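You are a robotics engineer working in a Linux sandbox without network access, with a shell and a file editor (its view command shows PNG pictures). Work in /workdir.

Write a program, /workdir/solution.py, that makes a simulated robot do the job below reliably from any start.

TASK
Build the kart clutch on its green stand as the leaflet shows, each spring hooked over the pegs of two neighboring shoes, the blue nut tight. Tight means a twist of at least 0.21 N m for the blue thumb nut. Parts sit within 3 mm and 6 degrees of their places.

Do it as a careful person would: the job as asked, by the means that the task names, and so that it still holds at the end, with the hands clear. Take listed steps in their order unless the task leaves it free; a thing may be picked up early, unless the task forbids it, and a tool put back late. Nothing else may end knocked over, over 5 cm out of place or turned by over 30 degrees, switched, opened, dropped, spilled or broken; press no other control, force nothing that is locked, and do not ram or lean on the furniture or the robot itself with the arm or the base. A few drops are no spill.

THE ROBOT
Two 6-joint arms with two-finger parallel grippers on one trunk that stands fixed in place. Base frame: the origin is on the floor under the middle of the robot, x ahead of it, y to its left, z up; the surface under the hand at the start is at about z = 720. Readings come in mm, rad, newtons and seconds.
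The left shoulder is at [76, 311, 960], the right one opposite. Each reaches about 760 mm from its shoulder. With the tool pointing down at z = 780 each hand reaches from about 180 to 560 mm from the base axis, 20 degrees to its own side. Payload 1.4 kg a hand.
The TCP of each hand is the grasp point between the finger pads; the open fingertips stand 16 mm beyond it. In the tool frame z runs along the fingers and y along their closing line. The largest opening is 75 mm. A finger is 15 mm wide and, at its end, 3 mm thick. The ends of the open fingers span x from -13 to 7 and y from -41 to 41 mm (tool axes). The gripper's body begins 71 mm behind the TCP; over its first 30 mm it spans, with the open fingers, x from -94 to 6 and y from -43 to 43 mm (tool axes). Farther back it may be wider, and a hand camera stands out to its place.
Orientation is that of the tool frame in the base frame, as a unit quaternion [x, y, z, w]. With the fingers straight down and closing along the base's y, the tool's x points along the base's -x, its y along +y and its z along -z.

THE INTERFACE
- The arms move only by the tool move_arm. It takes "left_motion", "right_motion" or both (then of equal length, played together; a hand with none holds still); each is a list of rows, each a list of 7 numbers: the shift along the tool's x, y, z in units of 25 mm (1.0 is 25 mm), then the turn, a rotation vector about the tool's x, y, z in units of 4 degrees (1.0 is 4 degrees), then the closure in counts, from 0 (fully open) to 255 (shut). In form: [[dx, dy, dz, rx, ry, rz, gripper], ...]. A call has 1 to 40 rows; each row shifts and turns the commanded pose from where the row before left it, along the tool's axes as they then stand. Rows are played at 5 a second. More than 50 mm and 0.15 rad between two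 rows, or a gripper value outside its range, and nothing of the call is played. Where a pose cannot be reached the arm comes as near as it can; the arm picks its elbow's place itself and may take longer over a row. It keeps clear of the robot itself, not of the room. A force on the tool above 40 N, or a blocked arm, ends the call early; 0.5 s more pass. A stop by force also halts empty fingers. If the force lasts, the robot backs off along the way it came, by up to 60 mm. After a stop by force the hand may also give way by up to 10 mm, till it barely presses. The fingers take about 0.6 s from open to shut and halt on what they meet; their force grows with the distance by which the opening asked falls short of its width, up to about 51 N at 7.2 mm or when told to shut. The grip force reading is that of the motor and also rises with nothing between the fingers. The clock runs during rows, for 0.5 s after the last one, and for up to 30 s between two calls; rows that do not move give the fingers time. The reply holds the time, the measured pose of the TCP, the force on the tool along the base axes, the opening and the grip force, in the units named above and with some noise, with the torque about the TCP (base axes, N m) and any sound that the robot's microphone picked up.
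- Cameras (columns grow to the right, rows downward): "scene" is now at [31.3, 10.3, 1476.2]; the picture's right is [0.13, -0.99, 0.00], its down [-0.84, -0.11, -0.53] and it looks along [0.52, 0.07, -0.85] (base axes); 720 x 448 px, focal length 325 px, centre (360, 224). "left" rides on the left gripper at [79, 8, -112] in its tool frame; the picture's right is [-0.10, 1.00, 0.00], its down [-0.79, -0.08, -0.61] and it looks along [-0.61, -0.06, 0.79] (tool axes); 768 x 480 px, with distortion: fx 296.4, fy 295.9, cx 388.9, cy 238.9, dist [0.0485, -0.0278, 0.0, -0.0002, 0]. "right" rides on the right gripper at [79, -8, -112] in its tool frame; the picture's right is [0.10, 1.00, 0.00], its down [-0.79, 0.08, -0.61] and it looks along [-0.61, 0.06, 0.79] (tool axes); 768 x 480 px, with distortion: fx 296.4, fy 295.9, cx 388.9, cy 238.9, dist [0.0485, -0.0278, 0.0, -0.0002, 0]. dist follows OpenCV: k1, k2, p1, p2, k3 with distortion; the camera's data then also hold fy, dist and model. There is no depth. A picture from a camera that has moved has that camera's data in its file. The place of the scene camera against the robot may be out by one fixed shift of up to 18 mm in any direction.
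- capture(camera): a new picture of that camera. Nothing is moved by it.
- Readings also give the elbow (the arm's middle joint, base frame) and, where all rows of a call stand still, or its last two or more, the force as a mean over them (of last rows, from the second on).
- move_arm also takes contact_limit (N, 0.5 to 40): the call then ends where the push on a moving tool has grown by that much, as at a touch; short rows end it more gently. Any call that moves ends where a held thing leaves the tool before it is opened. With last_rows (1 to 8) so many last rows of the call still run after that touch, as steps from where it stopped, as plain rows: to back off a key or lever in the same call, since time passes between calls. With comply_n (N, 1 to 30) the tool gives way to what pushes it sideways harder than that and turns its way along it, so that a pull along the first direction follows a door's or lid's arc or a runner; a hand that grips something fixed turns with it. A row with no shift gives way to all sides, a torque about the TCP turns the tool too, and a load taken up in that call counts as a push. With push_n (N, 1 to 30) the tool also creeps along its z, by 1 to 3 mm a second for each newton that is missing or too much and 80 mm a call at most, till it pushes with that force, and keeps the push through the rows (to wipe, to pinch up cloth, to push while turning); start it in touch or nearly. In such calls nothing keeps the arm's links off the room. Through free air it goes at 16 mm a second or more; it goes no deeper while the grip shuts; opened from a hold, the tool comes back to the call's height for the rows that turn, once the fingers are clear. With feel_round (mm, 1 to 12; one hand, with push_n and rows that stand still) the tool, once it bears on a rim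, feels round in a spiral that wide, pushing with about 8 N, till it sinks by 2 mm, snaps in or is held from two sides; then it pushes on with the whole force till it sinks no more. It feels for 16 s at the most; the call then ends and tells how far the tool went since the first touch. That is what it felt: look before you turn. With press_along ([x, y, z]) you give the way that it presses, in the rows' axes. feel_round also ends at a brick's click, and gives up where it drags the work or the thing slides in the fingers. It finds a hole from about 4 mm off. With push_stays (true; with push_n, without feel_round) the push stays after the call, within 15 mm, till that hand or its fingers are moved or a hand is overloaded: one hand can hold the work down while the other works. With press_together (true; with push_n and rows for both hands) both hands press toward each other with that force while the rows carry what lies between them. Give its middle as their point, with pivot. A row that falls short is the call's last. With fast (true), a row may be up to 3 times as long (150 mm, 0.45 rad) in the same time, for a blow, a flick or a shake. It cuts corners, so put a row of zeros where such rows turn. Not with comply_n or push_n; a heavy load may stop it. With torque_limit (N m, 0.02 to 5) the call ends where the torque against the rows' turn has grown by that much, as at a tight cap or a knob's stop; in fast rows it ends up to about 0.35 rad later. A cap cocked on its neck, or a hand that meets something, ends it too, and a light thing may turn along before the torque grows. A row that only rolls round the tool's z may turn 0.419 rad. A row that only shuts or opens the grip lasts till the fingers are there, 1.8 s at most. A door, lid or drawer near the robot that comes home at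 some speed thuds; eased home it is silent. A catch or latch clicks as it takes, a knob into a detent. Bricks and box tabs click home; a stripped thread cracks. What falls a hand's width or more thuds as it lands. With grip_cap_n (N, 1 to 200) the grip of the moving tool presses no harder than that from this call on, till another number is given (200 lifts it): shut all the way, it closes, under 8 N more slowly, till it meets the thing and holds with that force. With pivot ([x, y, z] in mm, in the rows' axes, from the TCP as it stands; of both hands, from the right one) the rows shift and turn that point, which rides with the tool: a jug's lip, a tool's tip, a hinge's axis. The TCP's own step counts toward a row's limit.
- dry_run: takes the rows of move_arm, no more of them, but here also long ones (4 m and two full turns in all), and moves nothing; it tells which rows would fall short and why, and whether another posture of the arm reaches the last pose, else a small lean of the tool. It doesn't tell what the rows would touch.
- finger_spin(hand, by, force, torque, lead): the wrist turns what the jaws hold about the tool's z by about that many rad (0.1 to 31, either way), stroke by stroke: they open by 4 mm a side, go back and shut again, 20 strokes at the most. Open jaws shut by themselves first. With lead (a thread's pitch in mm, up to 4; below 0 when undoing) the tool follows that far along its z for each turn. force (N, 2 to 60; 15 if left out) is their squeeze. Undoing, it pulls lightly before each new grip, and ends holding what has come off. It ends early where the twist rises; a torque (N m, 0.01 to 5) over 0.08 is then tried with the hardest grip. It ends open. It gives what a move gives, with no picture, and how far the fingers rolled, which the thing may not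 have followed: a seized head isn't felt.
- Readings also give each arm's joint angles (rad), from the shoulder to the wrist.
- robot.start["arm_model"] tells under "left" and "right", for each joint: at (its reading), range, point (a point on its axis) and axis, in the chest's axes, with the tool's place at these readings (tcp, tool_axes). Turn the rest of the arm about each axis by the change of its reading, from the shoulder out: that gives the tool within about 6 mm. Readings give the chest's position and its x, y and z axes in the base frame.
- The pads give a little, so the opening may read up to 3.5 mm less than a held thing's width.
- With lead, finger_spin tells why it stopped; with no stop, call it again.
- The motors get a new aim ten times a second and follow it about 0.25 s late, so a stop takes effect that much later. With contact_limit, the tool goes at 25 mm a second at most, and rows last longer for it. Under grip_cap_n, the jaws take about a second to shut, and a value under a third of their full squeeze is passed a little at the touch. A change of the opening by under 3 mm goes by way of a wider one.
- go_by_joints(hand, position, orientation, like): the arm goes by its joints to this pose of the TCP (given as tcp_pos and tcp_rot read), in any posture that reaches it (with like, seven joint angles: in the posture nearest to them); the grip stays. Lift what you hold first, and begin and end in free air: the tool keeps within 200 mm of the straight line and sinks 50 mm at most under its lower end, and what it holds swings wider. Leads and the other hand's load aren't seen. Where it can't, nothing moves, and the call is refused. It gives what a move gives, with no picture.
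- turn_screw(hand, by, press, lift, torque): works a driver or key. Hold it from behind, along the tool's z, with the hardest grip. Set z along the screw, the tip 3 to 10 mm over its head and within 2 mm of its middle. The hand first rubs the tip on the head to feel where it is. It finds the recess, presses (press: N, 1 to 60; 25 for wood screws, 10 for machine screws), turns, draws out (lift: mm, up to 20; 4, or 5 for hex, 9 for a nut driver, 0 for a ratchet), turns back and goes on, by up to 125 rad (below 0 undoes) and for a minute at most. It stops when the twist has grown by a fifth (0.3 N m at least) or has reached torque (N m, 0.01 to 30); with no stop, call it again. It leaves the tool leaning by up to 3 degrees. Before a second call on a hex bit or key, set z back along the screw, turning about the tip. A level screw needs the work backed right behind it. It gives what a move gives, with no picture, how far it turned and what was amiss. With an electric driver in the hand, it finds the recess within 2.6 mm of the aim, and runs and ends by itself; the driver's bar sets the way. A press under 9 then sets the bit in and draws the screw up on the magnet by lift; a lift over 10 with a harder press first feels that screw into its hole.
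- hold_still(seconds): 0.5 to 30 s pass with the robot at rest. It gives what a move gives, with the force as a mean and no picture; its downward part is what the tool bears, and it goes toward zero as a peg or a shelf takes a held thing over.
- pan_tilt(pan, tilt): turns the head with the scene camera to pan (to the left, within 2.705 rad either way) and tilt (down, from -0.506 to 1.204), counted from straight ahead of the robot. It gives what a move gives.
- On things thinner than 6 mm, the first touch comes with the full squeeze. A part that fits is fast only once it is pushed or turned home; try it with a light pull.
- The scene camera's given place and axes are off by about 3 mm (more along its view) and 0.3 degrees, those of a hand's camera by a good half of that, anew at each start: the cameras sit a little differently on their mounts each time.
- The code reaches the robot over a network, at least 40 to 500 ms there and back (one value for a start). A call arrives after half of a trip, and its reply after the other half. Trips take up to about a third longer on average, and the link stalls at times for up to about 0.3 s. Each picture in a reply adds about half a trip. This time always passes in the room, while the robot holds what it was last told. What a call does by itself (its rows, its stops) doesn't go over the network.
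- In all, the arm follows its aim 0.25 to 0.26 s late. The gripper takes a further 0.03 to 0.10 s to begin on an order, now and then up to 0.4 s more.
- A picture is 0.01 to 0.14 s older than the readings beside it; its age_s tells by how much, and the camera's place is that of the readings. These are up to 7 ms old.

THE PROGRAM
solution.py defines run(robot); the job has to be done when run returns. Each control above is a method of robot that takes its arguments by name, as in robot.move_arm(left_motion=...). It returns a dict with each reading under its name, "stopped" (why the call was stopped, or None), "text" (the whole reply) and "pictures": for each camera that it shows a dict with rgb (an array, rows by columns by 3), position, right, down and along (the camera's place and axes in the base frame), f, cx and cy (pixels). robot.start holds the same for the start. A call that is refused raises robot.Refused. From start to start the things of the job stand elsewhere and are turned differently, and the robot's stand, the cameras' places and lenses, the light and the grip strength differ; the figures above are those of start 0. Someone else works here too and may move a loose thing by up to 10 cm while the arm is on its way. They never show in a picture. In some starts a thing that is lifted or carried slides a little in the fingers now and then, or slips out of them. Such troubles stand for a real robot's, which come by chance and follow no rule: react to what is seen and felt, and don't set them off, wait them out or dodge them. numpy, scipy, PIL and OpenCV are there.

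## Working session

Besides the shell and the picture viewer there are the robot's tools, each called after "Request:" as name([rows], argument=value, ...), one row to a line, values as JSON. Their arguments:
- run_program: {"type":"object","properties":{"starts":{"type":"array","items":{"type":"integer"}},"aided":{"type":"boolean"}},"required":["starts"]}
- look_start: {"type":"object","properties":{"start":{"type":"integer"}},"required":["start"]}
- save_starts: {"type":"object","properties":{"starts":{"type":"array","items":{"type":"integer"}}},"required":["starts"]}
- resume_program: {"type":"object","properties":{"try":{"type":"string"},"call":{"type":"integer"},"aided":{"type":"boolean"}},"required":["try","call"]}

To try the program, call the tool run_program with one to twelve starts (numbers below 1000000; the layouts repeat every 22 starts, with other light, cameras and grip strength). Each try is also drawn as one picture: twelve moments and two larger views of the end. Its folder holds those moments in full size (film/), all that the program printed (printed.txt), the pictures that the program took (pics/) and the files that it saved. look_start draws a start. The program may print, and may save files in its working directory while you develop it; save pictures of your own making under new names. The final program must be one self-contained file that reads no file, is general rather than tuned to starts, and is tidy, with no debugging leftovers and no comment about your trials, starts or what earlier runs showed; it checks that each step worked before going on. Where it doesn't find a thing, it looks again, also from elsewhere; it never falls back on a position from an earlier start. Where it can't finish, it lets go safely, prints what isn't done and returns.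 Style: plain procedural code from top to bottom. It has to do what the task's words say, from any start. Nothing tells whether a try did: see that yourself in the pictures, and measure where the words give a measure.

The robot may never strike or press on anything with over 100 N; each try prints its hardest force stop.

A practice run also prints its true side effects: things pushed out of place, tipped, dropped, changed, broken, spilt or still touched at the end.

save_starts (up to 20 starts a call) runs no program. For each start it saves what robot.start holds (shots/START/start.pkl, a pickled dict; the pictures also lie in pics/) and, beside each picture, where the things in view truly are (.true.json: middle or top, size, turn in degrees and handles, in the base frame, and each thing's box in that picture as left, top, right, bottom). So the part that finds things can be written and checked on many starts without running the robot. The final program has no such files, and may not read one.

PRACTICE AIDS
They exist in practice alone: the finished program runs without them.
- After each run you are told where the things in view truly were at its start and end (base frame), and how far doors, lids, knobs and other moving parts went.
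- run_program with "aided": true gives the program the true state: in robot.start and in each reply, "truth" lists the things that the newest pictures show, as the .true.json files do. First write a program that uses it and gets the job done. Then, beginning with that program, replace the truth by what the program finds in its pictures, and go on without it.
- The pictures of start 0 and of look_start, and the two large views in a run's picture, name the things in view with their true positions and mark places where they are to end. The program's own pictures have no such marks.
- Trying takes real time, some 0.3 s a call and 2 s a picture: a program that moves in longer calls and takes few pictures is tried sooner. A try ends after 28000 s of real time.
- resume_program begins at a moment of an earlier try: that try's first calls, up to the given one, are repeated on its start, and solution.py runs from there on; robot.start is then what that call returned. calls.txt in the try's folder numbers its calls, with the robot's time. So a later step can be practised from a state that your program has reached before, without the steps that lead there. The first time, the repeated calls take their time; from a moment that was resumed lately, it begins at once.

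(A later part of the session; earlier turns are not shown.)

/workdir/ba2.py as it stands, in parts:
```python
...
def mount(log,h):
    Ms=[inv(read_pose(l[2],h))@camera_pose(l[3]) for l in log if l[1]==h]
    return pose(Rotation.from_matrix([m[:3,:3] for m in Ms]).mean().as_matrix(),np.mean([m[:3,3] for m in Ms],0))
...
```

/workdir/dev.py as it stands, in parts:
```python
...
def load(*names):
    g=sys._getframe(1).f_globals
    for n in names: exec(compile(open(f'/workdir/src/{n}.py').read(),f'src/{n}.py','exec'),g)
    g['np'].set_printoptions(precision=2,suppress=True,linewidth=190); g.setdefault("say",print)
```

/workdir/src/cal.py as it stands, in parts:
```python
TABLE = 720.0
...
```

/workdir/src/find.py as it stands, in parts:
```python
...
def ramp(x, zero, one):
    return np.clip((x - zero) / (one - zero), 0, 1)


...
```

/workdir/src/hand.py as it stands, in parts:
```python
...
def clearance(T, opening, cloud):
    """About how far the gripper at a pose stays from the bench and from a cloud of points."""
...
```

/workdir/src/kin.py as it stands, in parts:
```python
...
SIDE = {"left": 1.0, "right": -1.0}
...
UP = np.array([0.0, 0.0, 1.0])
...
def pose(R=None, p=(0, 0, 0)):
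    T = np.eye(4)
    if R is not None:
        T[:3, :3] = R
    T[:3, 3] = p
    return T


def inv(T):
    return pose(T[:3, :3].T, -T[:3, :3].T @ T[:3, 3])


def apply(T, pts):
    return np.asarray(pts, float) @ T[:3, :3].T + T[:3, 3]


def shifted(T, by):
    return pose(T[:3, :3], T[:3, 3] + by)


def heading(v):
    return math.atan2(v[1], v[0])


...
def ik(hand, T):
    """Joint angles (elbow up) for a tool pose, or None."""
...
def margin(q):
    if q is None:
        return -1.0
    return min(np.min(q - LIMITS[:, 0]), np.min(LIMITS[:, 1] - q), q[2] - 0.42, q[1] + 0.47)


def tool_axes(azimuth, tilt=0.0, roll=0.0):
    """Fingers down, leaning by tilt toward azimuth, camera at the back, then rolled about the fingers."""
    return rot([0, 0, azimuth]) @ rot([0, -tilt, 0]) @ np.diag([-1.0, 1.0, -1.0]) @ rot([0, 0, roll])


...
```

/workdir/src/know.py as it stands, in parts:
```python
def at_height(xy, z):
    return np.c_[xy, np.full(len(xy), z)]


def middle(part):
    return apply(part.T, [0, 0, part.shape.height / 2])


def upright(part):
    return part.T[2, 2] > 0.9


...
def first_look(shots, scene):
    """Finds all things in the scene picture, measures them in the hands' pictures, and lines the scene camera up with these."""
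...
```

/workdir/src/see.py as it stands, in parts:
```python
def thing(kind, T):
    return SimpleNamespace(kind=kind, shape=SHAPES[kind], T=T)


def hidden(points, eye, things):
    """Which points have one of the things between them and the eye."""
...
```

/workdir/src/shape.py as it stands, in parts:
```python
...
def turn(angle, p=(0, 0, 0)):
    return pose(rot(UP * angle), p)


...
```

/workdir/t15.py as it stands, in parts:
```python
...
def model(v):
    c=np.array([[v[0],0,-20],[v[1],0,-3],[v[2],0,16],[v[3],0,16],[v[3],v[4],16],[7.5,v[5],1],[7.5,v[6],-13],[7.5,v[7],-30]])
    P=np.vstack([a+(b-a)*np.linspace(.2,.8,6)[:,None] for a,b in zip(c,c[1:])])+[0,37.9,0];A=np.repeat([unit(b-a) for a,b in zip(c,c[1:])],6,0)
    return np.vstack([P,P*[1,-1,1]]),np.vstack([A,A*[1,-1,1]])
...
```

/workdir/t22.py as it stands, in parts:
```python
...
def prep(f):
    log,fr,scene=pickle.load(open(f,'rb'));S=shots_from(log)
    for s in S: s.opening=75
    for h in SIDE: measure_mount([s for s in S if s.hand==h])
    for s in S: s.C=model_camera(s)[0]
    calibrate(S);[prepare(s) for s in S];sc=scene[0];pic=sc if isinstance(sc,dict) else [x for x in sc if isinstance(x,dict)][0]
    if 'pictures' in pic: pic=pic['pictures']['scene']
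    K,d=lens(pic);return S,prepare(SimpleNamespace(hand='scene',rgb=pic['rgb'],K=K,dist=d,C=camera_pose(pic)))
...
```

```bash
cd /workdir; cat src/x4.py src/x_common.py; cat t22.py; cat dev.py; head -60 v/list.txt; ls runs; ls v | head -80
```

```text
import pickle
np.set_printoptions(precision=2, suppress=True, linewidth=170)
def say(*a): print('%.0f'%W.reply['t'],*a)
def aim_camera(hand,target,dist,tilt,roll=0.,px=(0,-0.4)):
    target=np.array(target,float)
    az=math.atan2(target[1]-300*SIDE[hand],target[0]-60)
    R=tool_axes(az,math.radians(tilt),math.radians(roll))
    return pose(R,target-R@apply(camera_mount(hand),unit([px[0],px[1],1])*dist))
def run(robot):
    wake(robot); S=survey(); out=[]
    def goto(h,T):
        q=motor_angles(h,T)
        if margin(q)<0.03 or q[1]<-0.45: print('unreach',q);return False
        A=tool(h)
        if np.linalg.norm(A[:2,3]-T[:2,3])>60:
            a=A.copy();a[2,3]=max(a[2,3],870);b=T.copy();b[2,3]=max(b[2,3],870)
            qa,qb=motor_angles(h,a),motor_angles(h,b)
            if qa is None: qa=W.arm[h].q
            if margin(qb)<0: qb=q
            path=joint_path(h,W.arm[h].q,qa)+joint_path(h,qa,qb)+joint_path(h,qb,q,25)
        else: path=joint_path(h,W.arm[h].q,q,25)
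        drive(h,path+[q]); say(h,'err',tool(h)[:3,3]-T[:3,3],T[:3,3]); return True
    def views(h,name,c,dist,vs,zmin=765):
        for tilt,roll in vs:
            d=dist
            while aim_camera(h,c,d,tilt,roll)[2,3]<zmin: d+=3
            if goto(h,aim_camera(h,c,d,tilt,roll)): out.append((name,shoot(h)))
    h='left'
    views(h,'spacer',[353,403,724],140,[(0,0),(20,60),(0,-80)],752)
    views(h,'bush',[453,478,745],140,[(0,0),(20,60),(0,-80)],785)
    views(h,'guard',[389,266,725],160,[(0,0),(25,60),(0,-80)],760)
    views(h,'plate',[322,27,729],160,[(-10,0),(25,0),(0,-80),(10,90)],765)
    views(h,'stand',[464,105,780],160,[(0,0),(30,0),(10,-90),(10,90)],850)
    views(h,'drum',[609,55,760],180,[(30,0),(20,0)],850)
    views(h,'nut',[625,210,730],160,[(30,0),(20,0)],800)
    for y,z in ((280,930),(130,930),(280,850),(130,850),(0,930)):
        if goto(h,pose(tool_axes(-0.3 if y<200 else 0,1.2),[690,y,z+90])): out.append(('leaf',shoot(h)))
    swing(h,posture(h,*PARK))
    h='right'
    views(h,'shoe',[311,-139,736],140,[(-15,0),(20,0),(0,-80),(10,90)],765)
    views(h,'spring',[408,-232,735],135,[(-10,0),(20,0),(0,-80),(0,90)],762)
    views(h,'washer',[483,-279,733],140,[(5,0),(20,60)],765)
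    # gripper seen by the other hand
    goto('right',pose(tool_axes(0.6,0,0),[330,-90,900]))
    for op in (75,20):
        play('right',[ik('right',W.arm['right'].aim)]*3,[counts(op)]*3)
        for R,p in ((tool_axes(-1.3,0.9,0),[300,85,980]),(tool_axes(-1.0,0.5,0),[230,70,1010])):
            if goto('left',pose(R,p)): s=shoot('left');s.other=tool('right');s.other_opening=W.arm['right'].opening;out.append(('grip',s))
        out.append(('own',shoot('right')))
    swing('left',posture('left',*PARK))
    # press on the bench
    T=pose(tool_axes(0,0.2),[300,-330,745]);goto('right',T);press=[]
    q0=motor_angles('right',T)
    for d in (5,8,11,14,20,30,45,30,10,0):
        q=motor_angles('right',pose(None,[0,0,-d])@T);drive('right',[q]*3,free=False)
        press.append((W.reply,ik('right',W.arm['right'].aim),W.arm['right'].q));say(d,tool('right')[:3,3],W.reply.get('right_mean force'))
    pickle.dump((S,out,W.model,W.mount,W.model_cov,press),open('log4.pkl','wb'))

np.set_printoptions(precision=3, suppress=True, linewidth=170)
import pickle
def quat(R): return Rotation.from_matrix(R).as_quat()
def jgo(robot,hand,T):
    q=ik(hand,T)
    r=robot.go_by_joints(hand=hand,position=[float(v) for v in T[:3,3]],orientation=[float(v) for v in quat(T[:3,:3])],like=[float(v) for v in np.insert(q,2,0)])
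    return r
def rows_between(A,B,grip,step=45.,turn=0.14,n=None):
    D=inv(A)@B
    w=rotvec(D[:3,:3])
    n=n or max(1,math.ceil(np.linalg.norm(D[:3,3])/step),math.ceil(np.linalg.norm(w)/turn))
    rows=[];prev=np.eye(4)
    for i in range(1,n+1):
        cur=pose(rot(w*i/n),D[:3,3]*i/n)
        d=inv(prev)@cur;prev=cur
        rows.append([*(d[:3,3]/25).tolist(),*(np.degrees(rotvec(d[:3,:3]))/4).tolist(),grip])
    return rows
def rows_joint(hand,A,B,grip):
    qa,qb=ik(hand,A),ik(hand,B)
    for n in range(1,60):
        Ts=[fk(hand,qa+(qb-qa)*i/n) for i in range(n+1)]
        ds=[inv(a)@b for a,b in zip(Ts,Ts[1:])]
        if all(np.linalg.norm(d[:3,3])<45 and np.linalg.norm(rotvec(d[:3,:3]))<0.14 for d in ds): break
    return [[*(d[:3,3]/25).tolist(),*(np.degrees(rotvec(d[:3,:3]))/4).tolist(),grip] for d in ds]
CAM={'left':pose(rot([-0.4966,-0.5475,1.6016]),[79,8,-112.8]),'right':pose(rot([-0.5334,-0.484,1.4156]),[79,-8,-112.8])}
def look_pose(hand,target,dist,tilt,roll=0.,px=(0,-0.45)):
    """tool pose whose camera sees target at normalized picture position px at distance dist"""
    target=np.array(target,float)
    az=math.atan2(target[1]-300*SIDE[hand],target[0]-60)
    R=tool_axes(az,tilt,roll)
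    pt=apply(CAM[hand],unit([px[0],px[1],1])*dist)
    return pose(R,target-R@pt)
from t9 import *
load('shape','hand','see','find','mot','know','dbg')
def prep(f):
    log,fr,scene=pickle.load(open(f,'rb'));S=shots_from(log)
    for s in S: s.opening=75
    for h in SIDE: measure_mount([s for s in S if s.hand==h])
    for s in S: s.C=model_camera(s)[0]
    calibrate(S);[prepare(s) for s in S];sc=scene[0];pic=sc if isinstance(sc,dict) else [x for x in sc if isinstance(x,dict)][0]
    if 'pictures' in pic: pic=pic['pictures']['scene']
    K,d=lens(pic);return S,prepare(SimpleNamespace(hand='scene',rgb=pic['rgb'],K=K,dist=d,C=camera_pose(pic)))
if __name__=='__main__':
  K=[]
  for n in sys.argv[1:]:
    S,sc=prep(f'runs/006_start{n}/log3.pkl');t=time.time();first_look(S,sc);print('time',time.time()-t)
    for p in W.things:
        if p.kind in('stand','plate'): print(p.kind,p.T[:3,3],math.degrees(heading(p.T[:,0])),flat_side(best_view(S,p),p))
    K+=TILES[-21:]
  tiles('v/a.png',K,7)
import pickle,glob,time,sys
def load(*names):
    g=sys._getframe(1).f_globals
    for n in names: exec(compile(open(f'/workdir/src/{n}.py').read(),f'src/{n}.py','exec'),g)
    g['np'].set_printoptions(precision=2,suppress=True,linewidth=190); g.setdefault("say",print)
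0
    black spacer [645.0, 170.0, 724.0] [30.0, 30.0, 8.0] 79.0 0 [720.0, 728.0] 
    brass weight [371.0, -28.0, 732.0] [9.0, 9.0, 25.0] 152.0 0 [720.0, 745.0] 
    brass weight [593.0, 62.0, 732.0] [9.0, 9.0, 25.0] 81.0 0 [720.0, 745.0] 
    brass weight [621.0, -149.0, 732.0] [9.0, 9.0, 25.0] -118.0 0 [720.0, 745.0] 
    brass weight [724.0, -192.0, 732.0] [9.0, 9.0, 25.0] 175.0 0 [720.0, 745.0] 
    bronze bush [633.0, 437.0, 740.0] [25.0, 25.0, 40.0] -106.0 0 [720.0, 760.0] 
    clutch shoe [203.0, -167.0, 732.0] [32.0, 64.0, 24.0] 162.0 0 [720.0, 744.0] 
    clutch shoe [459.0, -47.0, 732.0] [32.0, 64.0, 24.0] 73.0 0 [720.0, 744.0] 
    clutch shoe [645.0, -75.0, 732.0] [32.0, 64.0, 24.0] -12.0 0 [720.0, 744.0] 
    clutch shoe [670.0, 49.0, 732.0] [32.0, 64.0, 24.0] -151.0 0 [720.0, 744.0] 
    drive plate [281.0, 117.0, 729.0] [96.0, 96.0, 18.0] 153.0 0 [720.0, 738.0] 
    gold grease guard [514.0, 549.0, 725.0] [92.0, 92.0, 10.0] 106.0 0 [720.0, 730.0] 
    red spring [415.0, -314.0, 735.0] [45.0, 8.0, 8.0] -57.0 0 [731.0, 739.0] 
    red spring [457.0, -287.0, 735.0] [45.0, 8.0, 8.0] -57.0 0 [731.0, 739.0] 
    red spring [499.0, -260.0, 735.0] [45.0, 8.0, 8.0] -57.0 0 [731.0, 739.0] 
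    red spring [541.0, -233.0, 735.0] [45.0, 8.0, 8.0] -57.0 0 [731.0, 739.0] 
1
    black spacer [481.0, 612.0, 724.0] [30.0, 30.0, 8.0] 101.0 0 [720.0, 728.0] 
    brass weight [361.0, 86.0, 732.0] [9.0, 9.0, 25.0] 114.0 0 [720.0, 745.0] 
    brass weight [390.0, -186.0, 725.0] [9.0, 9.0, 25.0] 82.0 90 [719.0, 730.0] 
    brass weight [601.0, -232.0, 736.0] [9.0, 9.0, 25.0] -168.0 0 [724.0, 749.0] 
    brass weight [695.0, -248.0, 732.0] [9.0, 9.0, 25.0] -94.0 0 [720.0, 745.0] 
    bronze bush [282.0, 535.0, 740.0] [25.0, 25.0, 40.0] -161.0 0 [720.0, 760.0] 
    clutch shoe [320.0, -154.0, 732.0] [32.0, 64.0, 24.0] 0.0 0 [720.0, 744.0] 
    clutch shoe [414.0, 1.0, 732.0] [32.0, 64.0, 24.0] -7.0 0 [720.0, 744.0] 
    clutch shoe [518.0, -308.0, 732.0] [32.0, 64.0, 24.0] 53.0 0 [720.0, 744.0] 
    clutch shoe [521.0, -1.0, 732.0] [32.0, 64.0, 24.0] -84.0 0 [720.0, 744.0] 
    drive plate [563.0, 324.0, 729.0] [96.0, 96.0, 18.0] 25.0 0 [720.0, 738.0] 
    gold grease guard [498.0, 461.0, 725.0] [92.0, 92.0, 10.0] 81.0 0 [720.0, 730.0] 
    red spring [435.0, -167.0, 735.0] [45.0, 8.0, 8.0] -97.0 0 [731.0, 739.0] 
    red spring [484.0, -173.0, 735.0] [45.0, 8.0, 8.0] -97.0 0 [731.0, 739.0] 
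    red spring [534.0, -179.0, 735.0] [45.0, 8.0, 8.0] -97.0 0 [731.0, 739.0] 
    red spring [583.0, -185.0, 735.0] [45.0, 8.0, 8.0] -97.0 0 [731.0, 739.0] 
2
    black spacer [353.0, 403.0, 724.0] [30.0, 30.0, 8.0] 67.0 0 [720.0, 728.0] 
    brass weight [563.0, -283.0, 736.0] [9.0, 9.0, 25.0] -44.0 0 [724.0, 749.0] 
    brass weight [634.0, -371.0, 732.0] [9.0, 9.0, 25.0] -180.0 0 [720.0, 745.0] 
    bronze bush [453.0, 478.0, 740.0] [25.0, 25.0, 40.0] -125.0 0 [720.0, 760.0] 
    clutch drum [609.0, 55.0, 745.0] [106.0, 106.0, 50.0] 28.0 0 [720.0, 770.0] 
    clutch shoe [311.0, -139.0, 732.0] [32.0, 64.0, 24.0] 170.0 0 [720.0, 744.0] 
    clutch shoe [435.0, -6.0, 732.0] [32.0, 64.0, 24.0] 160.0 0 [720.0, 744.0] 
    clutch shoe [441.0, -101.0, 732.0] [32.0, 64.0, 24.0] -15.0 0 [720.0, 744.0] 
    clutch shoe [550.0, -88.0, 732.0] [32.0, 64.0, 24.0] -153.0 0 [720.0, 744.0] 
    drive plate [322.0, 27.0, 729.0] [96.0, 96.0, 18.0] 35.0 0 [720.0, 738.0] 
    gold grease guard [389.0, 266.0, 725.0] [92.0, 92.0, 10.0] 138.0 0 [720.0, 730.0] 
    red spring [408.0, -232.0, 735.0] [45.0, 8.0, 8.0] -89.0 0 [731.0, 739.0] 
    red spring [458.0, -232.0, 735.0] [45.0, 8.0, 8.0] -89.0 0 [731.0, 739.0] 
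    red spring [508.0, -231.0, 735.0] [45.0, 8.0, 8.0] -89.0 0 [731.0, 739.0] 
    red spring [558.0, -231.0, 735.0] [45.0, 8.0, 8.0] -89.0 0 [731.0, 739.0] 
    thrust washer [483.0, -279.0, 733.0] [30.0, 30.0, 3.0] -89.0 0 [732.0, 735.0] 
3
    black spacer [611.0, 70.0, 724.0] [30.0, 30.0, 8.0] -165.0 0 [720.0, 728.0] 
    brass weight [446.0, -131.0, 732.0] [9.0, 9.0, 25.0] -17.0 0 [720.0, 745.0] 
    brass weight [501.0, -404.0, 732.0] [9.0, 9.0, 25.0] 50.0 0 [720.0, 745.0] 
    brass weight [567.0, -98.0, 732.0] [9.0, 9.0, 25.0] 19.0 0 [720.0, 745.0] 
    brass weight [591.0, -392.0, 732.0] [9.0, 9.0, 25.0] -136.0 0 [720.0, 745.0] 
    bronze bush [376.0, 351.0, 740.0] [25.0, 25.0, 40.0] 49.0 0 [720.0, 760.0] 
    clutch shoe [353.0, -155.0, 732.0] [32.0, 64.0, 24.0] -51.0 0 [720.0, 744.0] 
    clutch shoe [510.0, 191.0, 732.0] [32.0, 64.0, 24.0] -9.0 0 [720.0, 744.0] 
002_start1
003_start0
004_start0
005_start0
005_start3
006_start1
006_start11
006_start14
006_start17
006_start2
006_start5
007_start2
C0.pkl
C3.pkl
M0.pkl
M3.pkl
a.png
b.png
c.png
fing.pkl
list.txt
m0.png
m12.png
m16.png
m4.png
m8.png
o1.png
o2.png
o3.png
```

View /workdir/start0/pics/000_scene.png

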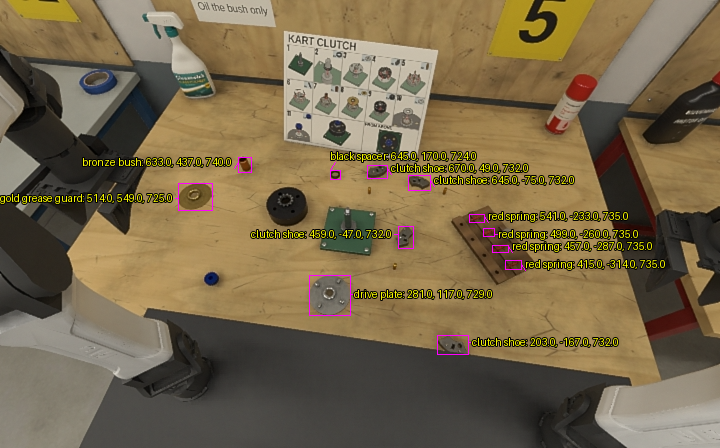

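```bash
cd /workdir; ls runs/007_start2/pics | head -120 | tr '\n' ' '; cat crop.py; cat t9.py | head -40; grep -n "leaf" -r t*.py dims*.py | head
```

```text
000_left.json 000_left.png 000_right.json 000_right.png 000_scene.json 000_scene.png 005_left.json 005_left.png 007_left.json 007_left.png 010_left.json 010_left.png 012_left.json 012_left.png 015_left.json 015_left.png 017_left.json 017_left.png 020_left.json 020_left.png 022_left.json 022_left.png 024_left.json 024_left.png 029_right.json 029_right.png 031_right.json 031_right.png 034_right.json 034_right.png 036_right.json 036_right.png 039_right.json 039_right.png 041_right.json 041_right.png 044_right.json 044_right.png 046_right.json 046_right.png 049_right.json 049_right.png 054_left.json 054_left.png 056_left.json 056_left.png 059_left.json 059_left.png 061_left.json 061_left.png 064_left.json 064_left.png 067_left.json 067_left.png 070_left.json 070_left.png 072_left.json 072_left.png 075_left.json 075_left.png 077_left.json 077_left.png 080_left.json 080_left.png 082_left.json 082_left.png 085_left.json 085_left.png 087_left.json 087_left.png 090_left.json 090_left.png 092_left.json 092_left.png 095_left.json 095_left.png 097_left.json 097_left.png 099_left.json 099_left.png 101_left.json 101_left.png 104_left.json 104_left.png 106_left.json 106_left.png 108_left.json 108_left.png 112_right.json 112_right.png 114_right.json 114_right.png 117_right.json 117_right.png 119_right.json 119_right.png 122_right.json 122_right.png 124_right.json 124_right.png 126_right.json 126_right.png 129_right.json 129_right.png 131_right.json 131_right.png 133_right.json 133_right.png 138_left.json 138_left.png 140_left.json 140_left.png 141_right.json 141_right.png 145_left.json 145_left.png 147_left.json 147_left.png 148_right.json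 148_right.png import sys,glob
from PIL import Image
# crop.py out scale cols  file:x0,y0,x1,y1 ...
out,sc,cols=sys.argv[1],float(sys.argv[2]),int(sys.argv[3])
ims=[]
for a in sys.argv[4:]:
    f,*b=a.split(':'); im=Image.open(f).convert('RGB')
    if b: im=im.crop(tuple(map(int,b[0].split(','))))
    ims.append(im.resize((int(im.width*sc),int(im.height*sc)),Image.BICUBIC if sc>=1 else Image.LANCZOS))
w=max(i.width for i in ims);h=max(i.height for i in ims)
W=Image.new('RGB',(w*cols,h*((len(ims)+cols-1)//cols)))
for k,i in enumerate(ims): W.paste(i,((k%cols)*w,(k//cols)*h))
W.save(out)
from dev import *
load('kin','cal')
def shots_from(log):
    W.model={h:MODEL_MEAN.copy() for h in SIDE};W.mount={}
    for h in SIDE:
        Ms=[inv(read_pose(l[2],h))@camera_pose(l[3]) for l in log if l[1]==h]
        W.mount[h]=pose(Rotation.from_matrix([m[:3,:3] for m in Ms]).mean().as_matrix(),np.mean([m[:3,3] for m in Ms],0))
    S=[];prev=None
    for l in log:
        h=l[1];q=ik(h,camera_pose(l[3])@inv(W.mount[h]));K,d=lens(l[3])
        s=SimpleNamespace(hand=h,q=q,slack=np.clip((q-prev)/.01,-1,1) if prev is not None else np.zeros(6),scatter=np.zeros(6),K=K,dist=d,rgb=l[3]['rgb']);prev=q
        s.C=model_camera(s)[0];S.append(s)
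    return S
if __name__=='__main__':
  for f in sorted(glob.glob('runs/006*/log3.pkl')):
    log,fr,scene=pickle.load(open(f,'rb'));S=shots_from(log);t=time.time()
    print(f,calibrate(S),round(time.time()-t,1),'scatter',np.std([s.scatter for s in S],0)*1e3)
    for h in SIDE:
        m=W.model[h];print('  ',m[:6]*1e3,m[6:9],m[9:11]*1e3,m[11:14],m[14:17]*1e3)
    s=SimpleNamespace(hand='left',q=ik('left',pose(tool_axes(-.45,.2),[460,100,800])),slack=np.zeros(6),scatter=np.zeros(6))
    C,D,J=model_camera(s);print('   sd',np.sqrt(np.diag(D@W.model_cov['left']@D.T))*[1,1,1,1e3,1e3,1e3])
t10.py:7:L=[s.rgb[::-1,::-1] for n,s in out if n=='leaf']
t2.py:2:for h,n,t,d,ti,px in [('left','s',[458,102,760],190,0,-.35),('left','s',[458,102,760],190,20,-.35),('left','s',[458,102,770],170,50,-.5),('left','p',[281,117,725],170,0,-.35),('left','p',[281,117,725],170,20,-.35),('left','b',[633,437,740],170,40,-.35),('left','leaf',[830,150,830],330,55,-.3),('right','r',[430,-305,735],160,10,-.35),('right','r',[203,-167,735],160,-10,-.35),('right','r',[500,-310,735],160,25,-.35),('right','r',[459,-47,735],160,25,-.35)]:
```

```bash
cd /workdir; python3 - <<'E'
from PIL import Image
ims=[Image.open(f'runs/007_start2/pics/{n}_left.png').rotate(180) for n in ('104','106')]
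W=Image.new('RGB',(1536,1920))
for i,im in enumerate(ims): W.paste(im.resize((1536,960),Image.BICUBIC),(0,960*i))
W.crop((0,480,1536,1920)).save('v/a.png')
E
cat t10.py
```

```text
from dev import *
load('kin','cal')
S,out,W.model,W.mount,W.model_cov,press=pickle.load(open('runs/007_start2/log4.pkl','rb'))
import os;os.makedirs('g',exist_ok=True)
for i,(n,s) in enumerate(out): cv2.imwrite(f'g/{i}_{n}.png',s.rgb[...,::-1])
print([f'{i}_{n}' for i,(n,s) in enumerate(out)])
L=[s.rgb[::-1,::-1] for n,s in out if n=='leaf']
cv2.imwrite('v/a.png',np.vstack([np.hstack(L[:2]),np.hstack(L[2:4])])[...,::-1])
L=[s.rgb[::-1,::-1] for n,s in out if n=='grip']
cv2.imwrite('v/b.png',np.vstack([np.hstack(L[:2]),np.hstack(L[2:4])])[...,::-1])
for r,qc,q in press:
    T,P,A=chain('right',q);J=np.r_[np.cross(A,T[:3,3]-P).T/1e3,A.T]
    print((q-qc)*1e3,J.T@np.r_[r.get('right_mean force',r['right_ft_force']),r['right_wrist_torque']],r['right_wrist_torque'])
```

View /workdir/v/a.png

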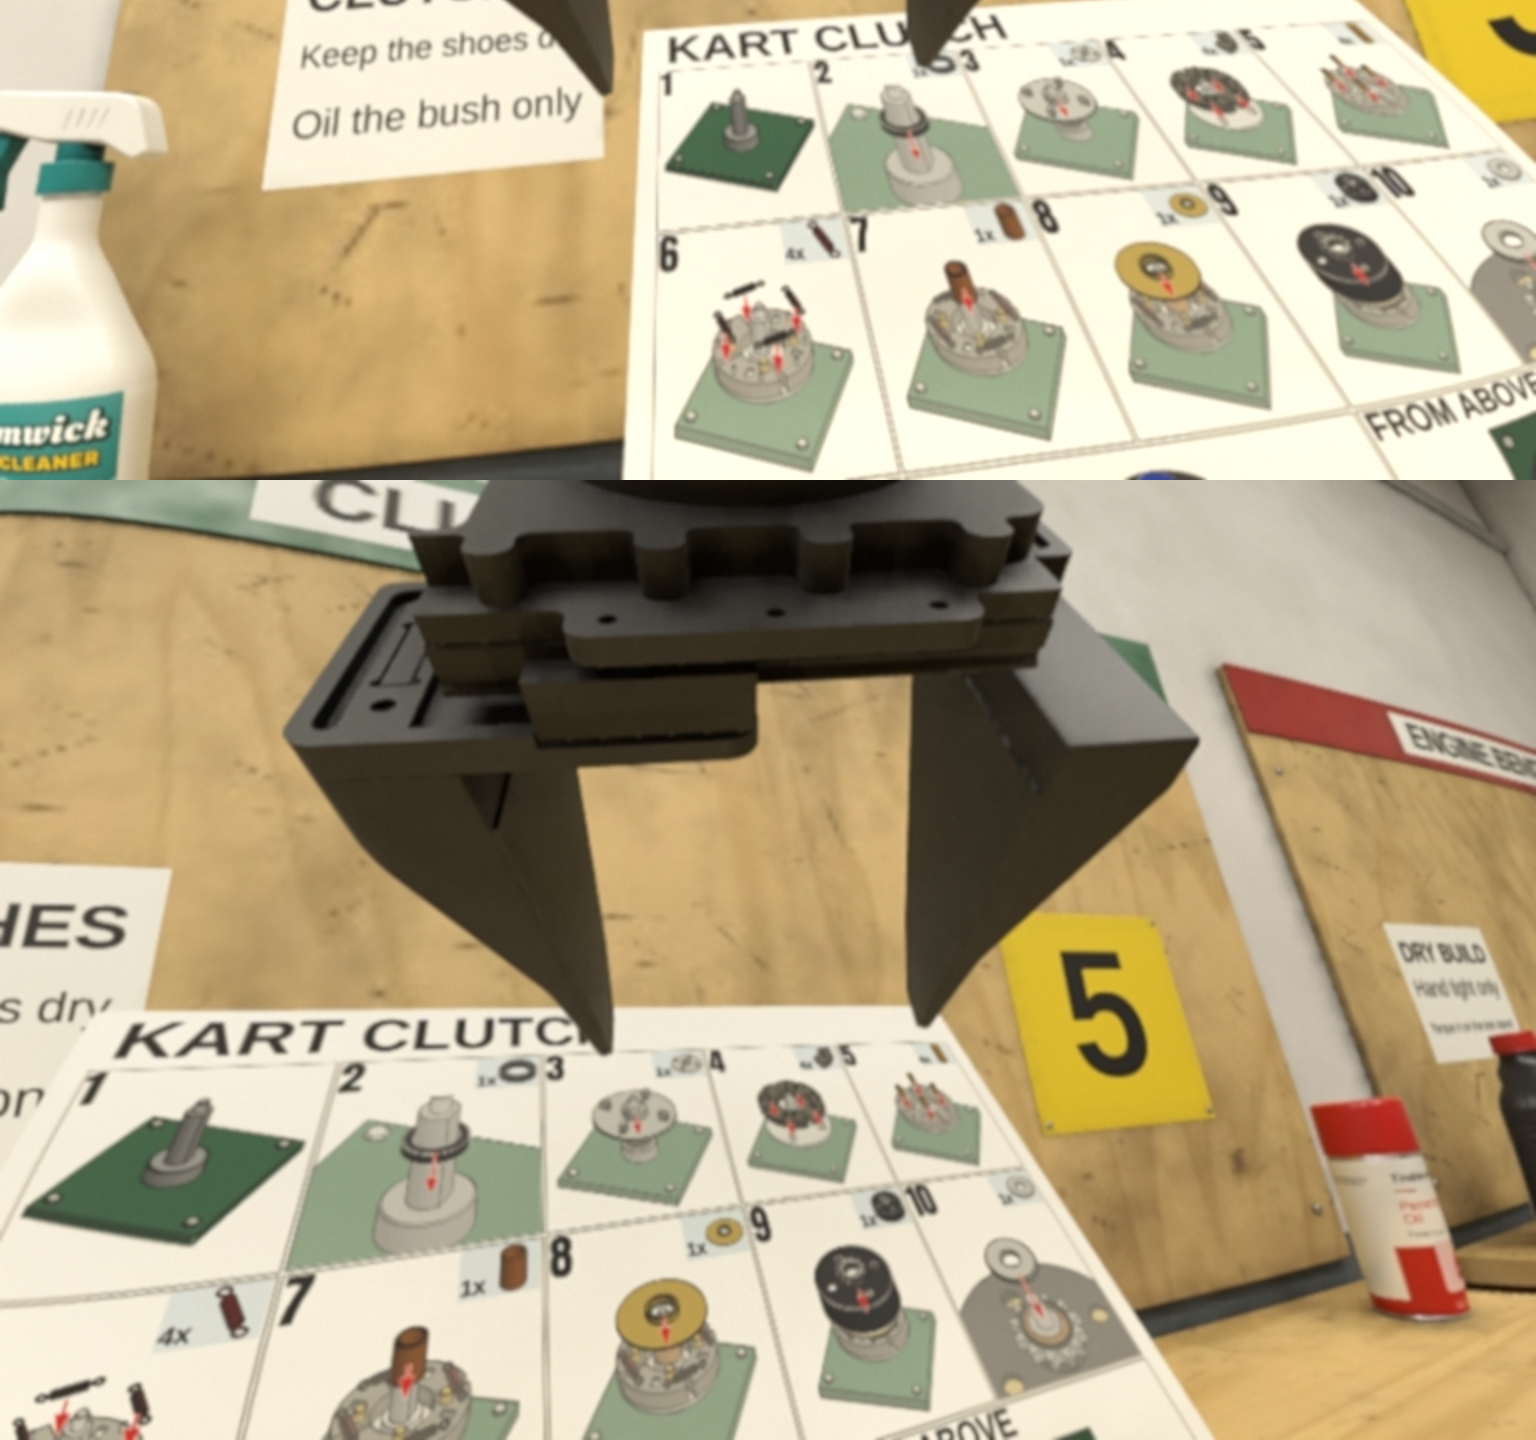

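```bash
cd /workdir; cat > src/plan.py <<'E'
TILTS = np.radians([0, 12, -12, 24, -24, 36, 45, 51])
AROUND = np.radians(np.arange(0, 360, 15))
ALONG = np.radians([0, 180])
RELAY_COST = 4.0


def hold(at, floor, width, gape, ways=AROUND, touch=True, cost=0.0, final=True):
    """A way to hold a part: where, how high the fingertips are, its width there, and how much wider the fingers come down.
    touch: the fingertips rest on something. final: it can be mounted like this."""
    return SimpleNamespace(at=at, floor=floor, width=width, gape=gape, ways=ways, touch=touch, cost=cost, final=final)


HOLDS = {
    "spacer": [hold((0, 0), 0, 29.6, 12)],
    "plate": [hold((0, 0), 4.8, 27.2, 11)],
    "shoe": [hold((PEG[0], 0), 16, 30.4, 10, ALONG), hold((0, 0), 3, 25.6, 14, ALONG + math.pi / 2, touch=False, final=False),
             hold(PEG, 16, 2.7, 9, cost=3, final=False), hold(PEG * [1, -1], 16, 2.7, 9, cost=3, final=False)],
    "weight": [hold((0, 0), 14, 8.8, 14, touch=False)],
    "spring": [hold((x, 0), 0, 7.1, 11, ALONG, cost=abs(x) / 10) for x in (0, -4, 4)],
    "bush": [hold((0, 0), 22, 24.7, 16, touch=False)],
    "guard": [hold((0, 0), 1.3, 32.6, 14)],
    "drum": [hold((0, 0), 37.5, 41, 14, AROUND[::2] + math.pi / 12, touch=False)],
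    "washer": [hold((0, 0), -3, 29.4, 12, touch=False), hold((0, 0), 0, 29.4, 12, cost=1)],
    "nut": [hold((0, 0), 1.5, 31.8, 14, touch=False)],
}
LYING_HOLDS = {name: [hold((side * x, 0), floor, width, 12, [way], touch=not floor, final=False) for side, way in zip((-1, 1), ALONG)]
               for name, x, floor, width in (("weight", 6, 0, 8.8), ("bush", 8, 5, 24.7))}


def stance(part):
    """The level frame in which a thing's holds are given."""
    if upright(part):
        return part.T
    return turn(heading(part.T[:, 2]), middle(part) - part.shape.radius * UP)


def grip_pose(grip, way, tilt):
    R = tool_axes(way, tilt)
    x = np.clip(6.5 * math.tan(tilt), -4, 5)
    return pose(R, np.r_[grip.at, grip.floor + abs(math.sin(tilt)) * (6 - abs(x))] - R @ (TIP + [x, 0, 0]))


def strain(hand, T):
    """How awkward a pose, and the way up from it, are for an arm."""
    cost = 0.0
    for rise in (0, 90):
        q = ik(hand, shifted(T, rise * UP - W.model[hand][6:9]))
        room = margin(None if q is None else q - W.model[hand][:6])
        if room < 0.04:
            return math.inf
        cost = max(cost, 0.06 / room + 0.15 * q[5] ** 2 + 0.1 * q[0] ** 2 + 0.3 * (q[4] - math.pi / 2) ** 2)
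    return cost


def cloud_near(at, things):
    """Points of the things that a hand working at a place could touch."""
    points = np.vstack([apply(part.T, part.shape.cloud) for part in things] + [np.zeros((0, 3))])
    away = np.linalg.norm(points[:, :2] - at[:2], axis=1)
    return points[(away < 190) & (points[:, 2] > at[2] - 30)]


def crowding(T, opening, cloud):
    if clearance(shifted(T, 2.5 * UP), opening, cloud) < 1:
        return math.inf
    return 3 * max(0, 1 - clearance(shifted(T, 7 * UP), opening, cloud) / 6) ** 2


def mounting(hand, grip, G, seats):
    """The easiest way to bring a part to one of the seats, held with the tool at G: cost, seat, its turn there, and the drop at the end."""
    best = SimpleNamespace(cost=math.inf)
    for seat in seats:
        for a in seat.step.turns - (heading(G[:, 1]) if len(seat.step.turns) > 2 else 0):
            T = seat.T @ turn(a) @ G
            cost = strain(hand, T)
            for drop in seat.step.drops if cost < best.cost else ():
                total = cost + 0.15 * drop + crowding(shifted(T, drop * UP), grip.width + 4, seat.cloud)
                if total < best.cost:
                    eye = apply(T, W.mount[hand][:3, 3]) + seat.step.depth * UP
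                    total += 2 * hidden(at_height(arc(5, seat.T[:2, 3]), seat.T[2, 3] + seat.step.depth + 3), eye, W.built[:1]).mean() * seat.step.aside
                if total < best.cost:
                    best = SimpleNamespace(cost=total, seat=seat, turn=a, drop=drop)
    return best


def taking(part, seats, memo, bound=math.inf, hands=SIDE):
    """The easiest way to take a thing: so that it can be mounted at once, or, with no seats given, just to shift it."""
    best = SimpleNamespace(cost=bound, hand=None)
    frame = stance(part)
    own = apply(part.T, part.shape.cloud)
    cloud = np.vstack([own, cloud_near(frame[:3, 3], [other for other in W.things if other is not part])])
    for k, grip in enumerate((HOLDS if upright(part) else LYING_HOLDS)[part.kind]):
        for tilt, hand, way in itertools.product(TILTS, hands, grip.ways) if grip.final or not seats else ():
            cost = grip.cost + (tilt / 0.6) ** 2 * (1 if seats else 0.3) + 3 * (not upright(part) and tilt < TILTS[-1])
            key = (hand, k, tilt, way * (not seats or len(seats[0].step.turns) <= 2))
            if cost + memo.get(key, 0) >= best.cost:
                continue
            G = grip_pose(grip, way, tilt)
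            cost += strain(hand, frame @ G)
            if seats and cost < best.cost:
                if key not in memo:
                    memo[key] = mounting(hand, grip, G, seats).cost
                cost += memo[key]
            if cost < best.cost:
                cost += crowding(frame @ G, grip.width + grip.gape, cloud)
            if cost < best.cost and clearance(shifted(frame @ G, 2.5 * UP), grip.width + 4, own) > 0.5:
                best = SimpleNamespace(cost=cost, hand=hand, part=part, grip=grip, way=way, tilt=tilt)
    return best


def choose(parts, seats):
    """Which of the parts to take next, and how."""
    memo, best = {}, SimpleNamespace(cost=math.inf, hand=None)
    for part in parts:
        plan = taking(part, seats, memo, best.cost)
        best = plan if plan.hand else best
    for part in parts:
        plan = taking(part, [], {}, best.cost - RELAY_COST - 2 * W.relays)
        if plan.hand:
            plan.cost += RELAY_COST + 2 * W.relays
            best = plan
    return best


def free_places(hand, part):
    """Some clear places on the bench, handy for this arm and for the stand."""
    places = W.bench[:, :2]
    room = np.full(len(places), 200.0)
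    for other in W.things:
        edge = apply(other.T, other.shape.cloud[::4])[:, :2]
        room = np.minimum(room, cdist(places, edge).min(1) - 0.3 * other.shape.height)
    chosen = []
    for hands in ([hand], SIDE, [hand], SIDE, [hand], SIDE):
        cost = sum(((np.linalg.norm(places - [60, 300 * SIDE[h]], axis=1) - 390) / 100) ** 2 for h in {hand, *hands})
        cost += (ramp(room - part.shape.radius, 70, 10) * 2) ** 2 + np.linalg.norm(places - W.built[0].T[:2, 3], axis=1) / 300
        cost[(room < part.shape.radius + 8) | (cdist(places, chosen + [[0, 0]]).min(1) < 50)] = math.inf
        if cost.min() < math.inf:
            chosen.append(places[cost.argmin()])
    return chosen


def relay(hand, seats):
    """Where to set the held part down so that it is easy to mount from there: the tool's pose."""
    arm = W.arm[hand]
    part, memo, best = arm.held, {}, (math.inf, None)
    tilts = [arm.tilt] if arm.standing else [arm.tilt, arm.tilt - math.pi / 2][:1 + (arm.tilt >= TILTS[-1])]
    for place, tilt in itertools.product(free_places(hand, part), tilts):
        cloud = cloud_near(np.r_[place, TABLE], W.things)
        options = []
        for azimuth in AROUND[::2]:
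            T = pose(tool_axes(azimuth, tilt))
            rested = thing(part.kind, T @ inv(arm.grasp))
            by = np.r_[place - middle(rested)[:2], TABLE - apply(rested.T, part.shape.points)[:, 2].min()]
            T, rested.T = shifted(T, by), shifted(rested.T, by)
            options.append((strain(hand, T) + crowding(shifted(T, max(0, -arm.hold.floor) * UP), arm.hold.width + 10, cloud), azimuth, T, rested))
        for cost, _, T, rested in sorted(options)[:1 if upright(rested) and not KINDS[part.kind].period else None]:
            if cost < best[0]:
                spare = 20 + 10 * (not upright(rested))
                cost += taking(rested, seats, memo, min(spare, best[0] - cost)).cost if upright(rested) else spare + taking(rested, [], {}, 20).cost
            if cost < best[0] - 1e-6:
                best = (cost, T)
    return best[1]


def step(name, places, turns, depth, drops=(0,), aside=False):
    """One step of the leaflet: the part's places on the stand, the turns in which it fits, how deep it goes on, and how far it may be let fall."""
    return SimpleNamespace(kind=name, places=places, turns=np.array(turns), depth=depth, drops=drops, aside=aside)


STEPS = [
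    step("spacer", [turn(0, (0, 0, 24))], AROUND, 66, (1, 5, 9, 14)),
    step("plate", [turn(0, (0, 0, 32))], [0], 58),
    step("shoe", [turn(a) @ turn(0, (LUG, 0, 36.8)) for a in QUARTERS], [0], 13.2, aside=True),
    step("weight", [turn(a) @ turn(0, (LUG + POCKET[0], POCKET[1], 36.8)) for a in QUARTERS], AROUND, 16, (3, 6, 9), aside=True),
    step("spring", [turn(a + math.pi / 4) @ turn(math.pi / 2, (38.2, 0, 52.8)) for a in QUARTERS], ALONG, 4, aside=True),
    step("bush", [turn(0, (0, 0, 49.6))], AROUND, 40.4),
    step("guard", [turn(0, (0, 0, 61.8))], AROUND, 27.8),
    step("drum", [turn(0, (0, 0, 40))], AROUND, 18),
    step("washer", [turn(0, (0, 0, 90))], AROUND, 14.7, (0, 3.5)),
    step("nut", [turn(0, (0, 0, 92.8))], AROUND, 11.9),
]


def seat_pose(this, k):
    """Where the part of a step belongs, by what is known of the parts that carry it."""
    T = W.built[0].T @ this.places[k]
    shoes = {part.place: part.T for part in W.built if part.kind == "shoe"}
    if this.kind == "weight":
        return shoes[k] @ turn(0, (*POCKET, 0))
    if this.kind == "spring":
        a, b = apply(shoes[k], [*PEG, 16]), apply(shoes[(k + 1) % 4], [*PEG * [1, -1], 16])
        return turn(heading(b - a), (a + b) / 2)
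    if this.kind == "shoe":
        return next(part.T for part in W.built if part.kind == "plate") @ inv(STEPS[1].places[0]) @ this.places[k]
    return T


def open_seats(this):
    taken = [part.place for part in W.built if part.kind == this.kind]
    seats = [SimpleNamespace(step=this, place=k, T=seat_pose(this, k)) for k in range(len(this.places)) if k not in taken]
    for seat in seats:
        seat.cloud = cloud_near(seat.T[:3, 3] + (HOLDS[this.kind][0].floor + 20) * UP, W.things)
    return seats
E
cat > t30.py <<'E'
# offline planner test on the logged starts
from t22 import *
load('plan')
def world(n):
    f=f'v/W{n}.pkl'
    if not os.path.exists(f):
        S,sc=prep(f'runs/006_start{n}/log3.pkl');first_look(S,sc)
        pickle.dump(([(p.kind,p.T) for p in W.things],W.bench,W.model,W.mount),open(f,'wb'))
    th,W.bench,W.model,W.mount=pickle.load(open(f,'rb'));W.things=[thing(*a) for a in th];W.built=[W.things[0]];W.relays=0
    W.bench=W.bench[::23]
    W.arm={h:SimpleNamespace() for h in SIDE}
def rehearse():
    for st in STEPS:
        while True:
            t=time.time();seats=open_seats(st)
            if not seats: break
            parts=[p for p in W.things if p.kind==st.kind and not any(p is b for b in W.built)]
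            pl=choose(parts,seats)
            if not pl.hand: print(st.kind,'NO PLAN',[p.T[:3,3] for p in parts]);return
            p=pl.part;arm=W.arm[pl.hand];arm.held=p;arm.grasp=inv(p.T)@stance(p)@grip_pose(pl.grip,pl.way,pl.tilt);arm.tilt=pl.tilt;arm.hold=pl.grip;arm.standing=upright(p)
            W.things=[o for o in W.things if o is not p]
            m=mounting(pl.hand,pl.grip,arm.grasp,seats) if pl.grip.final else SimpleNamespace(cost=math.inf)
            s='%-7s %s %5s w%.0f tilt %3.0f cost %.1f'%(st.kind,p.T[:2,3].round(),pl.hand,pl.grip.width,math.degrees(pl.tilt),pl.cost)
            if m.cost+(pl.tilt/.6)**2<6+2*W.relays:
                p.T=m.seat.T@turn(m.turn);p.place=m.seat.place;W.built.append(p);W.relays=0
                print(s,'-> seat',p.place,'psi %.0f drop %g cost %.1f'%(math.degrees(heading((p.T@arm.grasp)[:,1]))-90,m.drop,m.cost),'%.1fs'%(time.time()-t))
            else:
                T=relay(pl.hand,seats);W.relays+=1
                if T is None or W.relays>3: print(s,'NO RELAY');return
                p.T=T@inv(arm.grasp)
                if abs(p.T[2,2])>.9: p.T=turn(heading(p.T[:,0]) if p.T[2,2]>.999 else 0,[*middle(p)[:2],TABLE])
                print(s,'-> relay',p.T[:2,3].round(),m.cost,'%.1fs'%(time.time()-t))
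            W.things.append(p)
if __name__=='__main__':
    for n in sys.argv[1:]:
        world(n);print('==',n,W.built[0].T[:3,3]);rehearse()
E
python3 t30.py 2 5 2>&1 | tail -70
```

```text
   0 mount left [ 1.12 -1.38  0.01] 0.9663710045841762
   0 mount right [-0.9  -0.34 -2.54] 0.9737433376990774
   0 head [-21.1   -0.21  -0.35] -1.5276886027837981 [4.1, 1.4, 2.3, 1.2, 2.5, 3.4, 1.2, 2.4]
== 2 [444.99  94.67 721.92]
spacer  [344. 399.]  left w30 tilt  12 cost 0.5 -> seat 0 psi -31 drop 1 cost 0.3 0.8s
plate   [305.  23.]  left w27 tilt   0 cost 0.4 -> seat 0 psi -46 drop 0 cost 0.2 0.3s
shoe    [415. -11.]  left w30 tilt  12 cost 0.5 -> seat 1 psi -1 drop 0 cost 0.2 0.1s
shoe    [ 287. -142.]  left w30 tilt  12 cost 0.9 -> seat 0 psi -91 drop 0 cost 0.3 0.1s
shoe    [528. -97.] right w30 tilt  24 cost 0.9 -> seat 2 psi 89 drop 0 cost 0.3 0.1s
shoe    [ 424. -108.]  left w30 tilt  24 cost 3.0 -> seat 3 psi -1 drop 0 cost 2.1 0.1s
weight  [ 540. -292.] right w9 tilt  24 cost 1.5 -> seat 1 psi 29 drop 3 cost 1.0 1.2s
weight  [ 599. -289.] right w9 tilt  24 cost 1.7 -> seat 2 psi 44 drop 3 cost 1.1 0.6s
weight  [ 611. -382.] right w9 tilt  36 cost 2.1 -> seat 0 psi 44 drop 3 cost 0.9 0.5s
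weight  [ 626. -105.] right w9 tilt  36 cost 3.0 -> seat 3 psi 89 drop 6 cost 1.8 0.3s
spring  [ 385. -237.] right w7 tilt  24 cost 1.7 -> seat 2 psi 44 drop 0 cost 0.3 0.3s
spring  [ 536. -239.] right w7 tilt  24 cost 2.1 -> seat 0 psi 44 drop 0 cost 0.7 0.2s
spring  [ 486. -237.] right w7 tilt  45 cost 6.1 -> relay [258.  48.] inf 1.3s
spring  [258.  48.]  left w7 tilt  12 cost 1.0 -> seat 1 psi -46 drop 0 cost 0.2 0.2s
spring NO PLAN [array([ 445.18, -241.57,  724.07])]
   0 mount left [-0.67 -0.43  2.79] 0.9729521202892665
   0 mount right [ 0.3  -0.73 -0.28] 0.9696537062807125
   0 head [ 4.2  -0.56 -5.9 ] -0.4541978309507673 [3.4, 0.8, 1.8, 0.3, 0.9, 0.3, 1.7, 1.7]
== 5 [465.32  46.44 721.98]
spacer  [432. 314.]  left w30 tilt  12 cost 0.5 -> seat 0 psi -31 drop 1 cost 0.3 0.7s
plate   [301. 135.]  left w27 tilt  12 cost 0.8 -> seat 0 psi -76 drop 0 cost 0.3 0.2s
shoe    [ 432. -449.] right w30 tilt  12 cost 0.7 -> seat 0 psi -1 drop 0 cost 0.4 0.1s
shoe    [ 246. -245.] right w30 tilt  12 cost 1.0 -> seat 1 psi 89 drop 0 cost 0.5 0.1s
shoe    [ 447. -110.]  left w30 tilt  45 cost 3.2 -> seat 3 psi -91 drop 0 cost 0.5 0.1s
shoe    [ 582. -101.] right w3 tilt  24 cost 7.4 -> relay [268. -38.] inf 1.0s
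shoe    [268. -38.]  left w30 tilt  24 cost 3.4 -> seat 2 psi -1 drop 0 cost 2.2 0.0s
weight  [ 380. -122.] right w9 tilt  24 cost 1.5 -> seat 0 psi 29 drop 3 cost 0.9 2.7s
weight  [621. -28.] right w9 tilt  51 cost 4.8 -> relay [ 407. -129.] inf 2.5s
weight  [ 705. -375.] right w9 tilt  51 cost 6.8 -> relay [309.  62.] inf 2.7s
weight  [ 407. -129.] right w9 tilt  51 cost 8.8 -> relay [ 442. -166.] inf 2.4s
weight  [ 442. -166.] right w9 tilt  51 cost 10.8 NO RELAY
```

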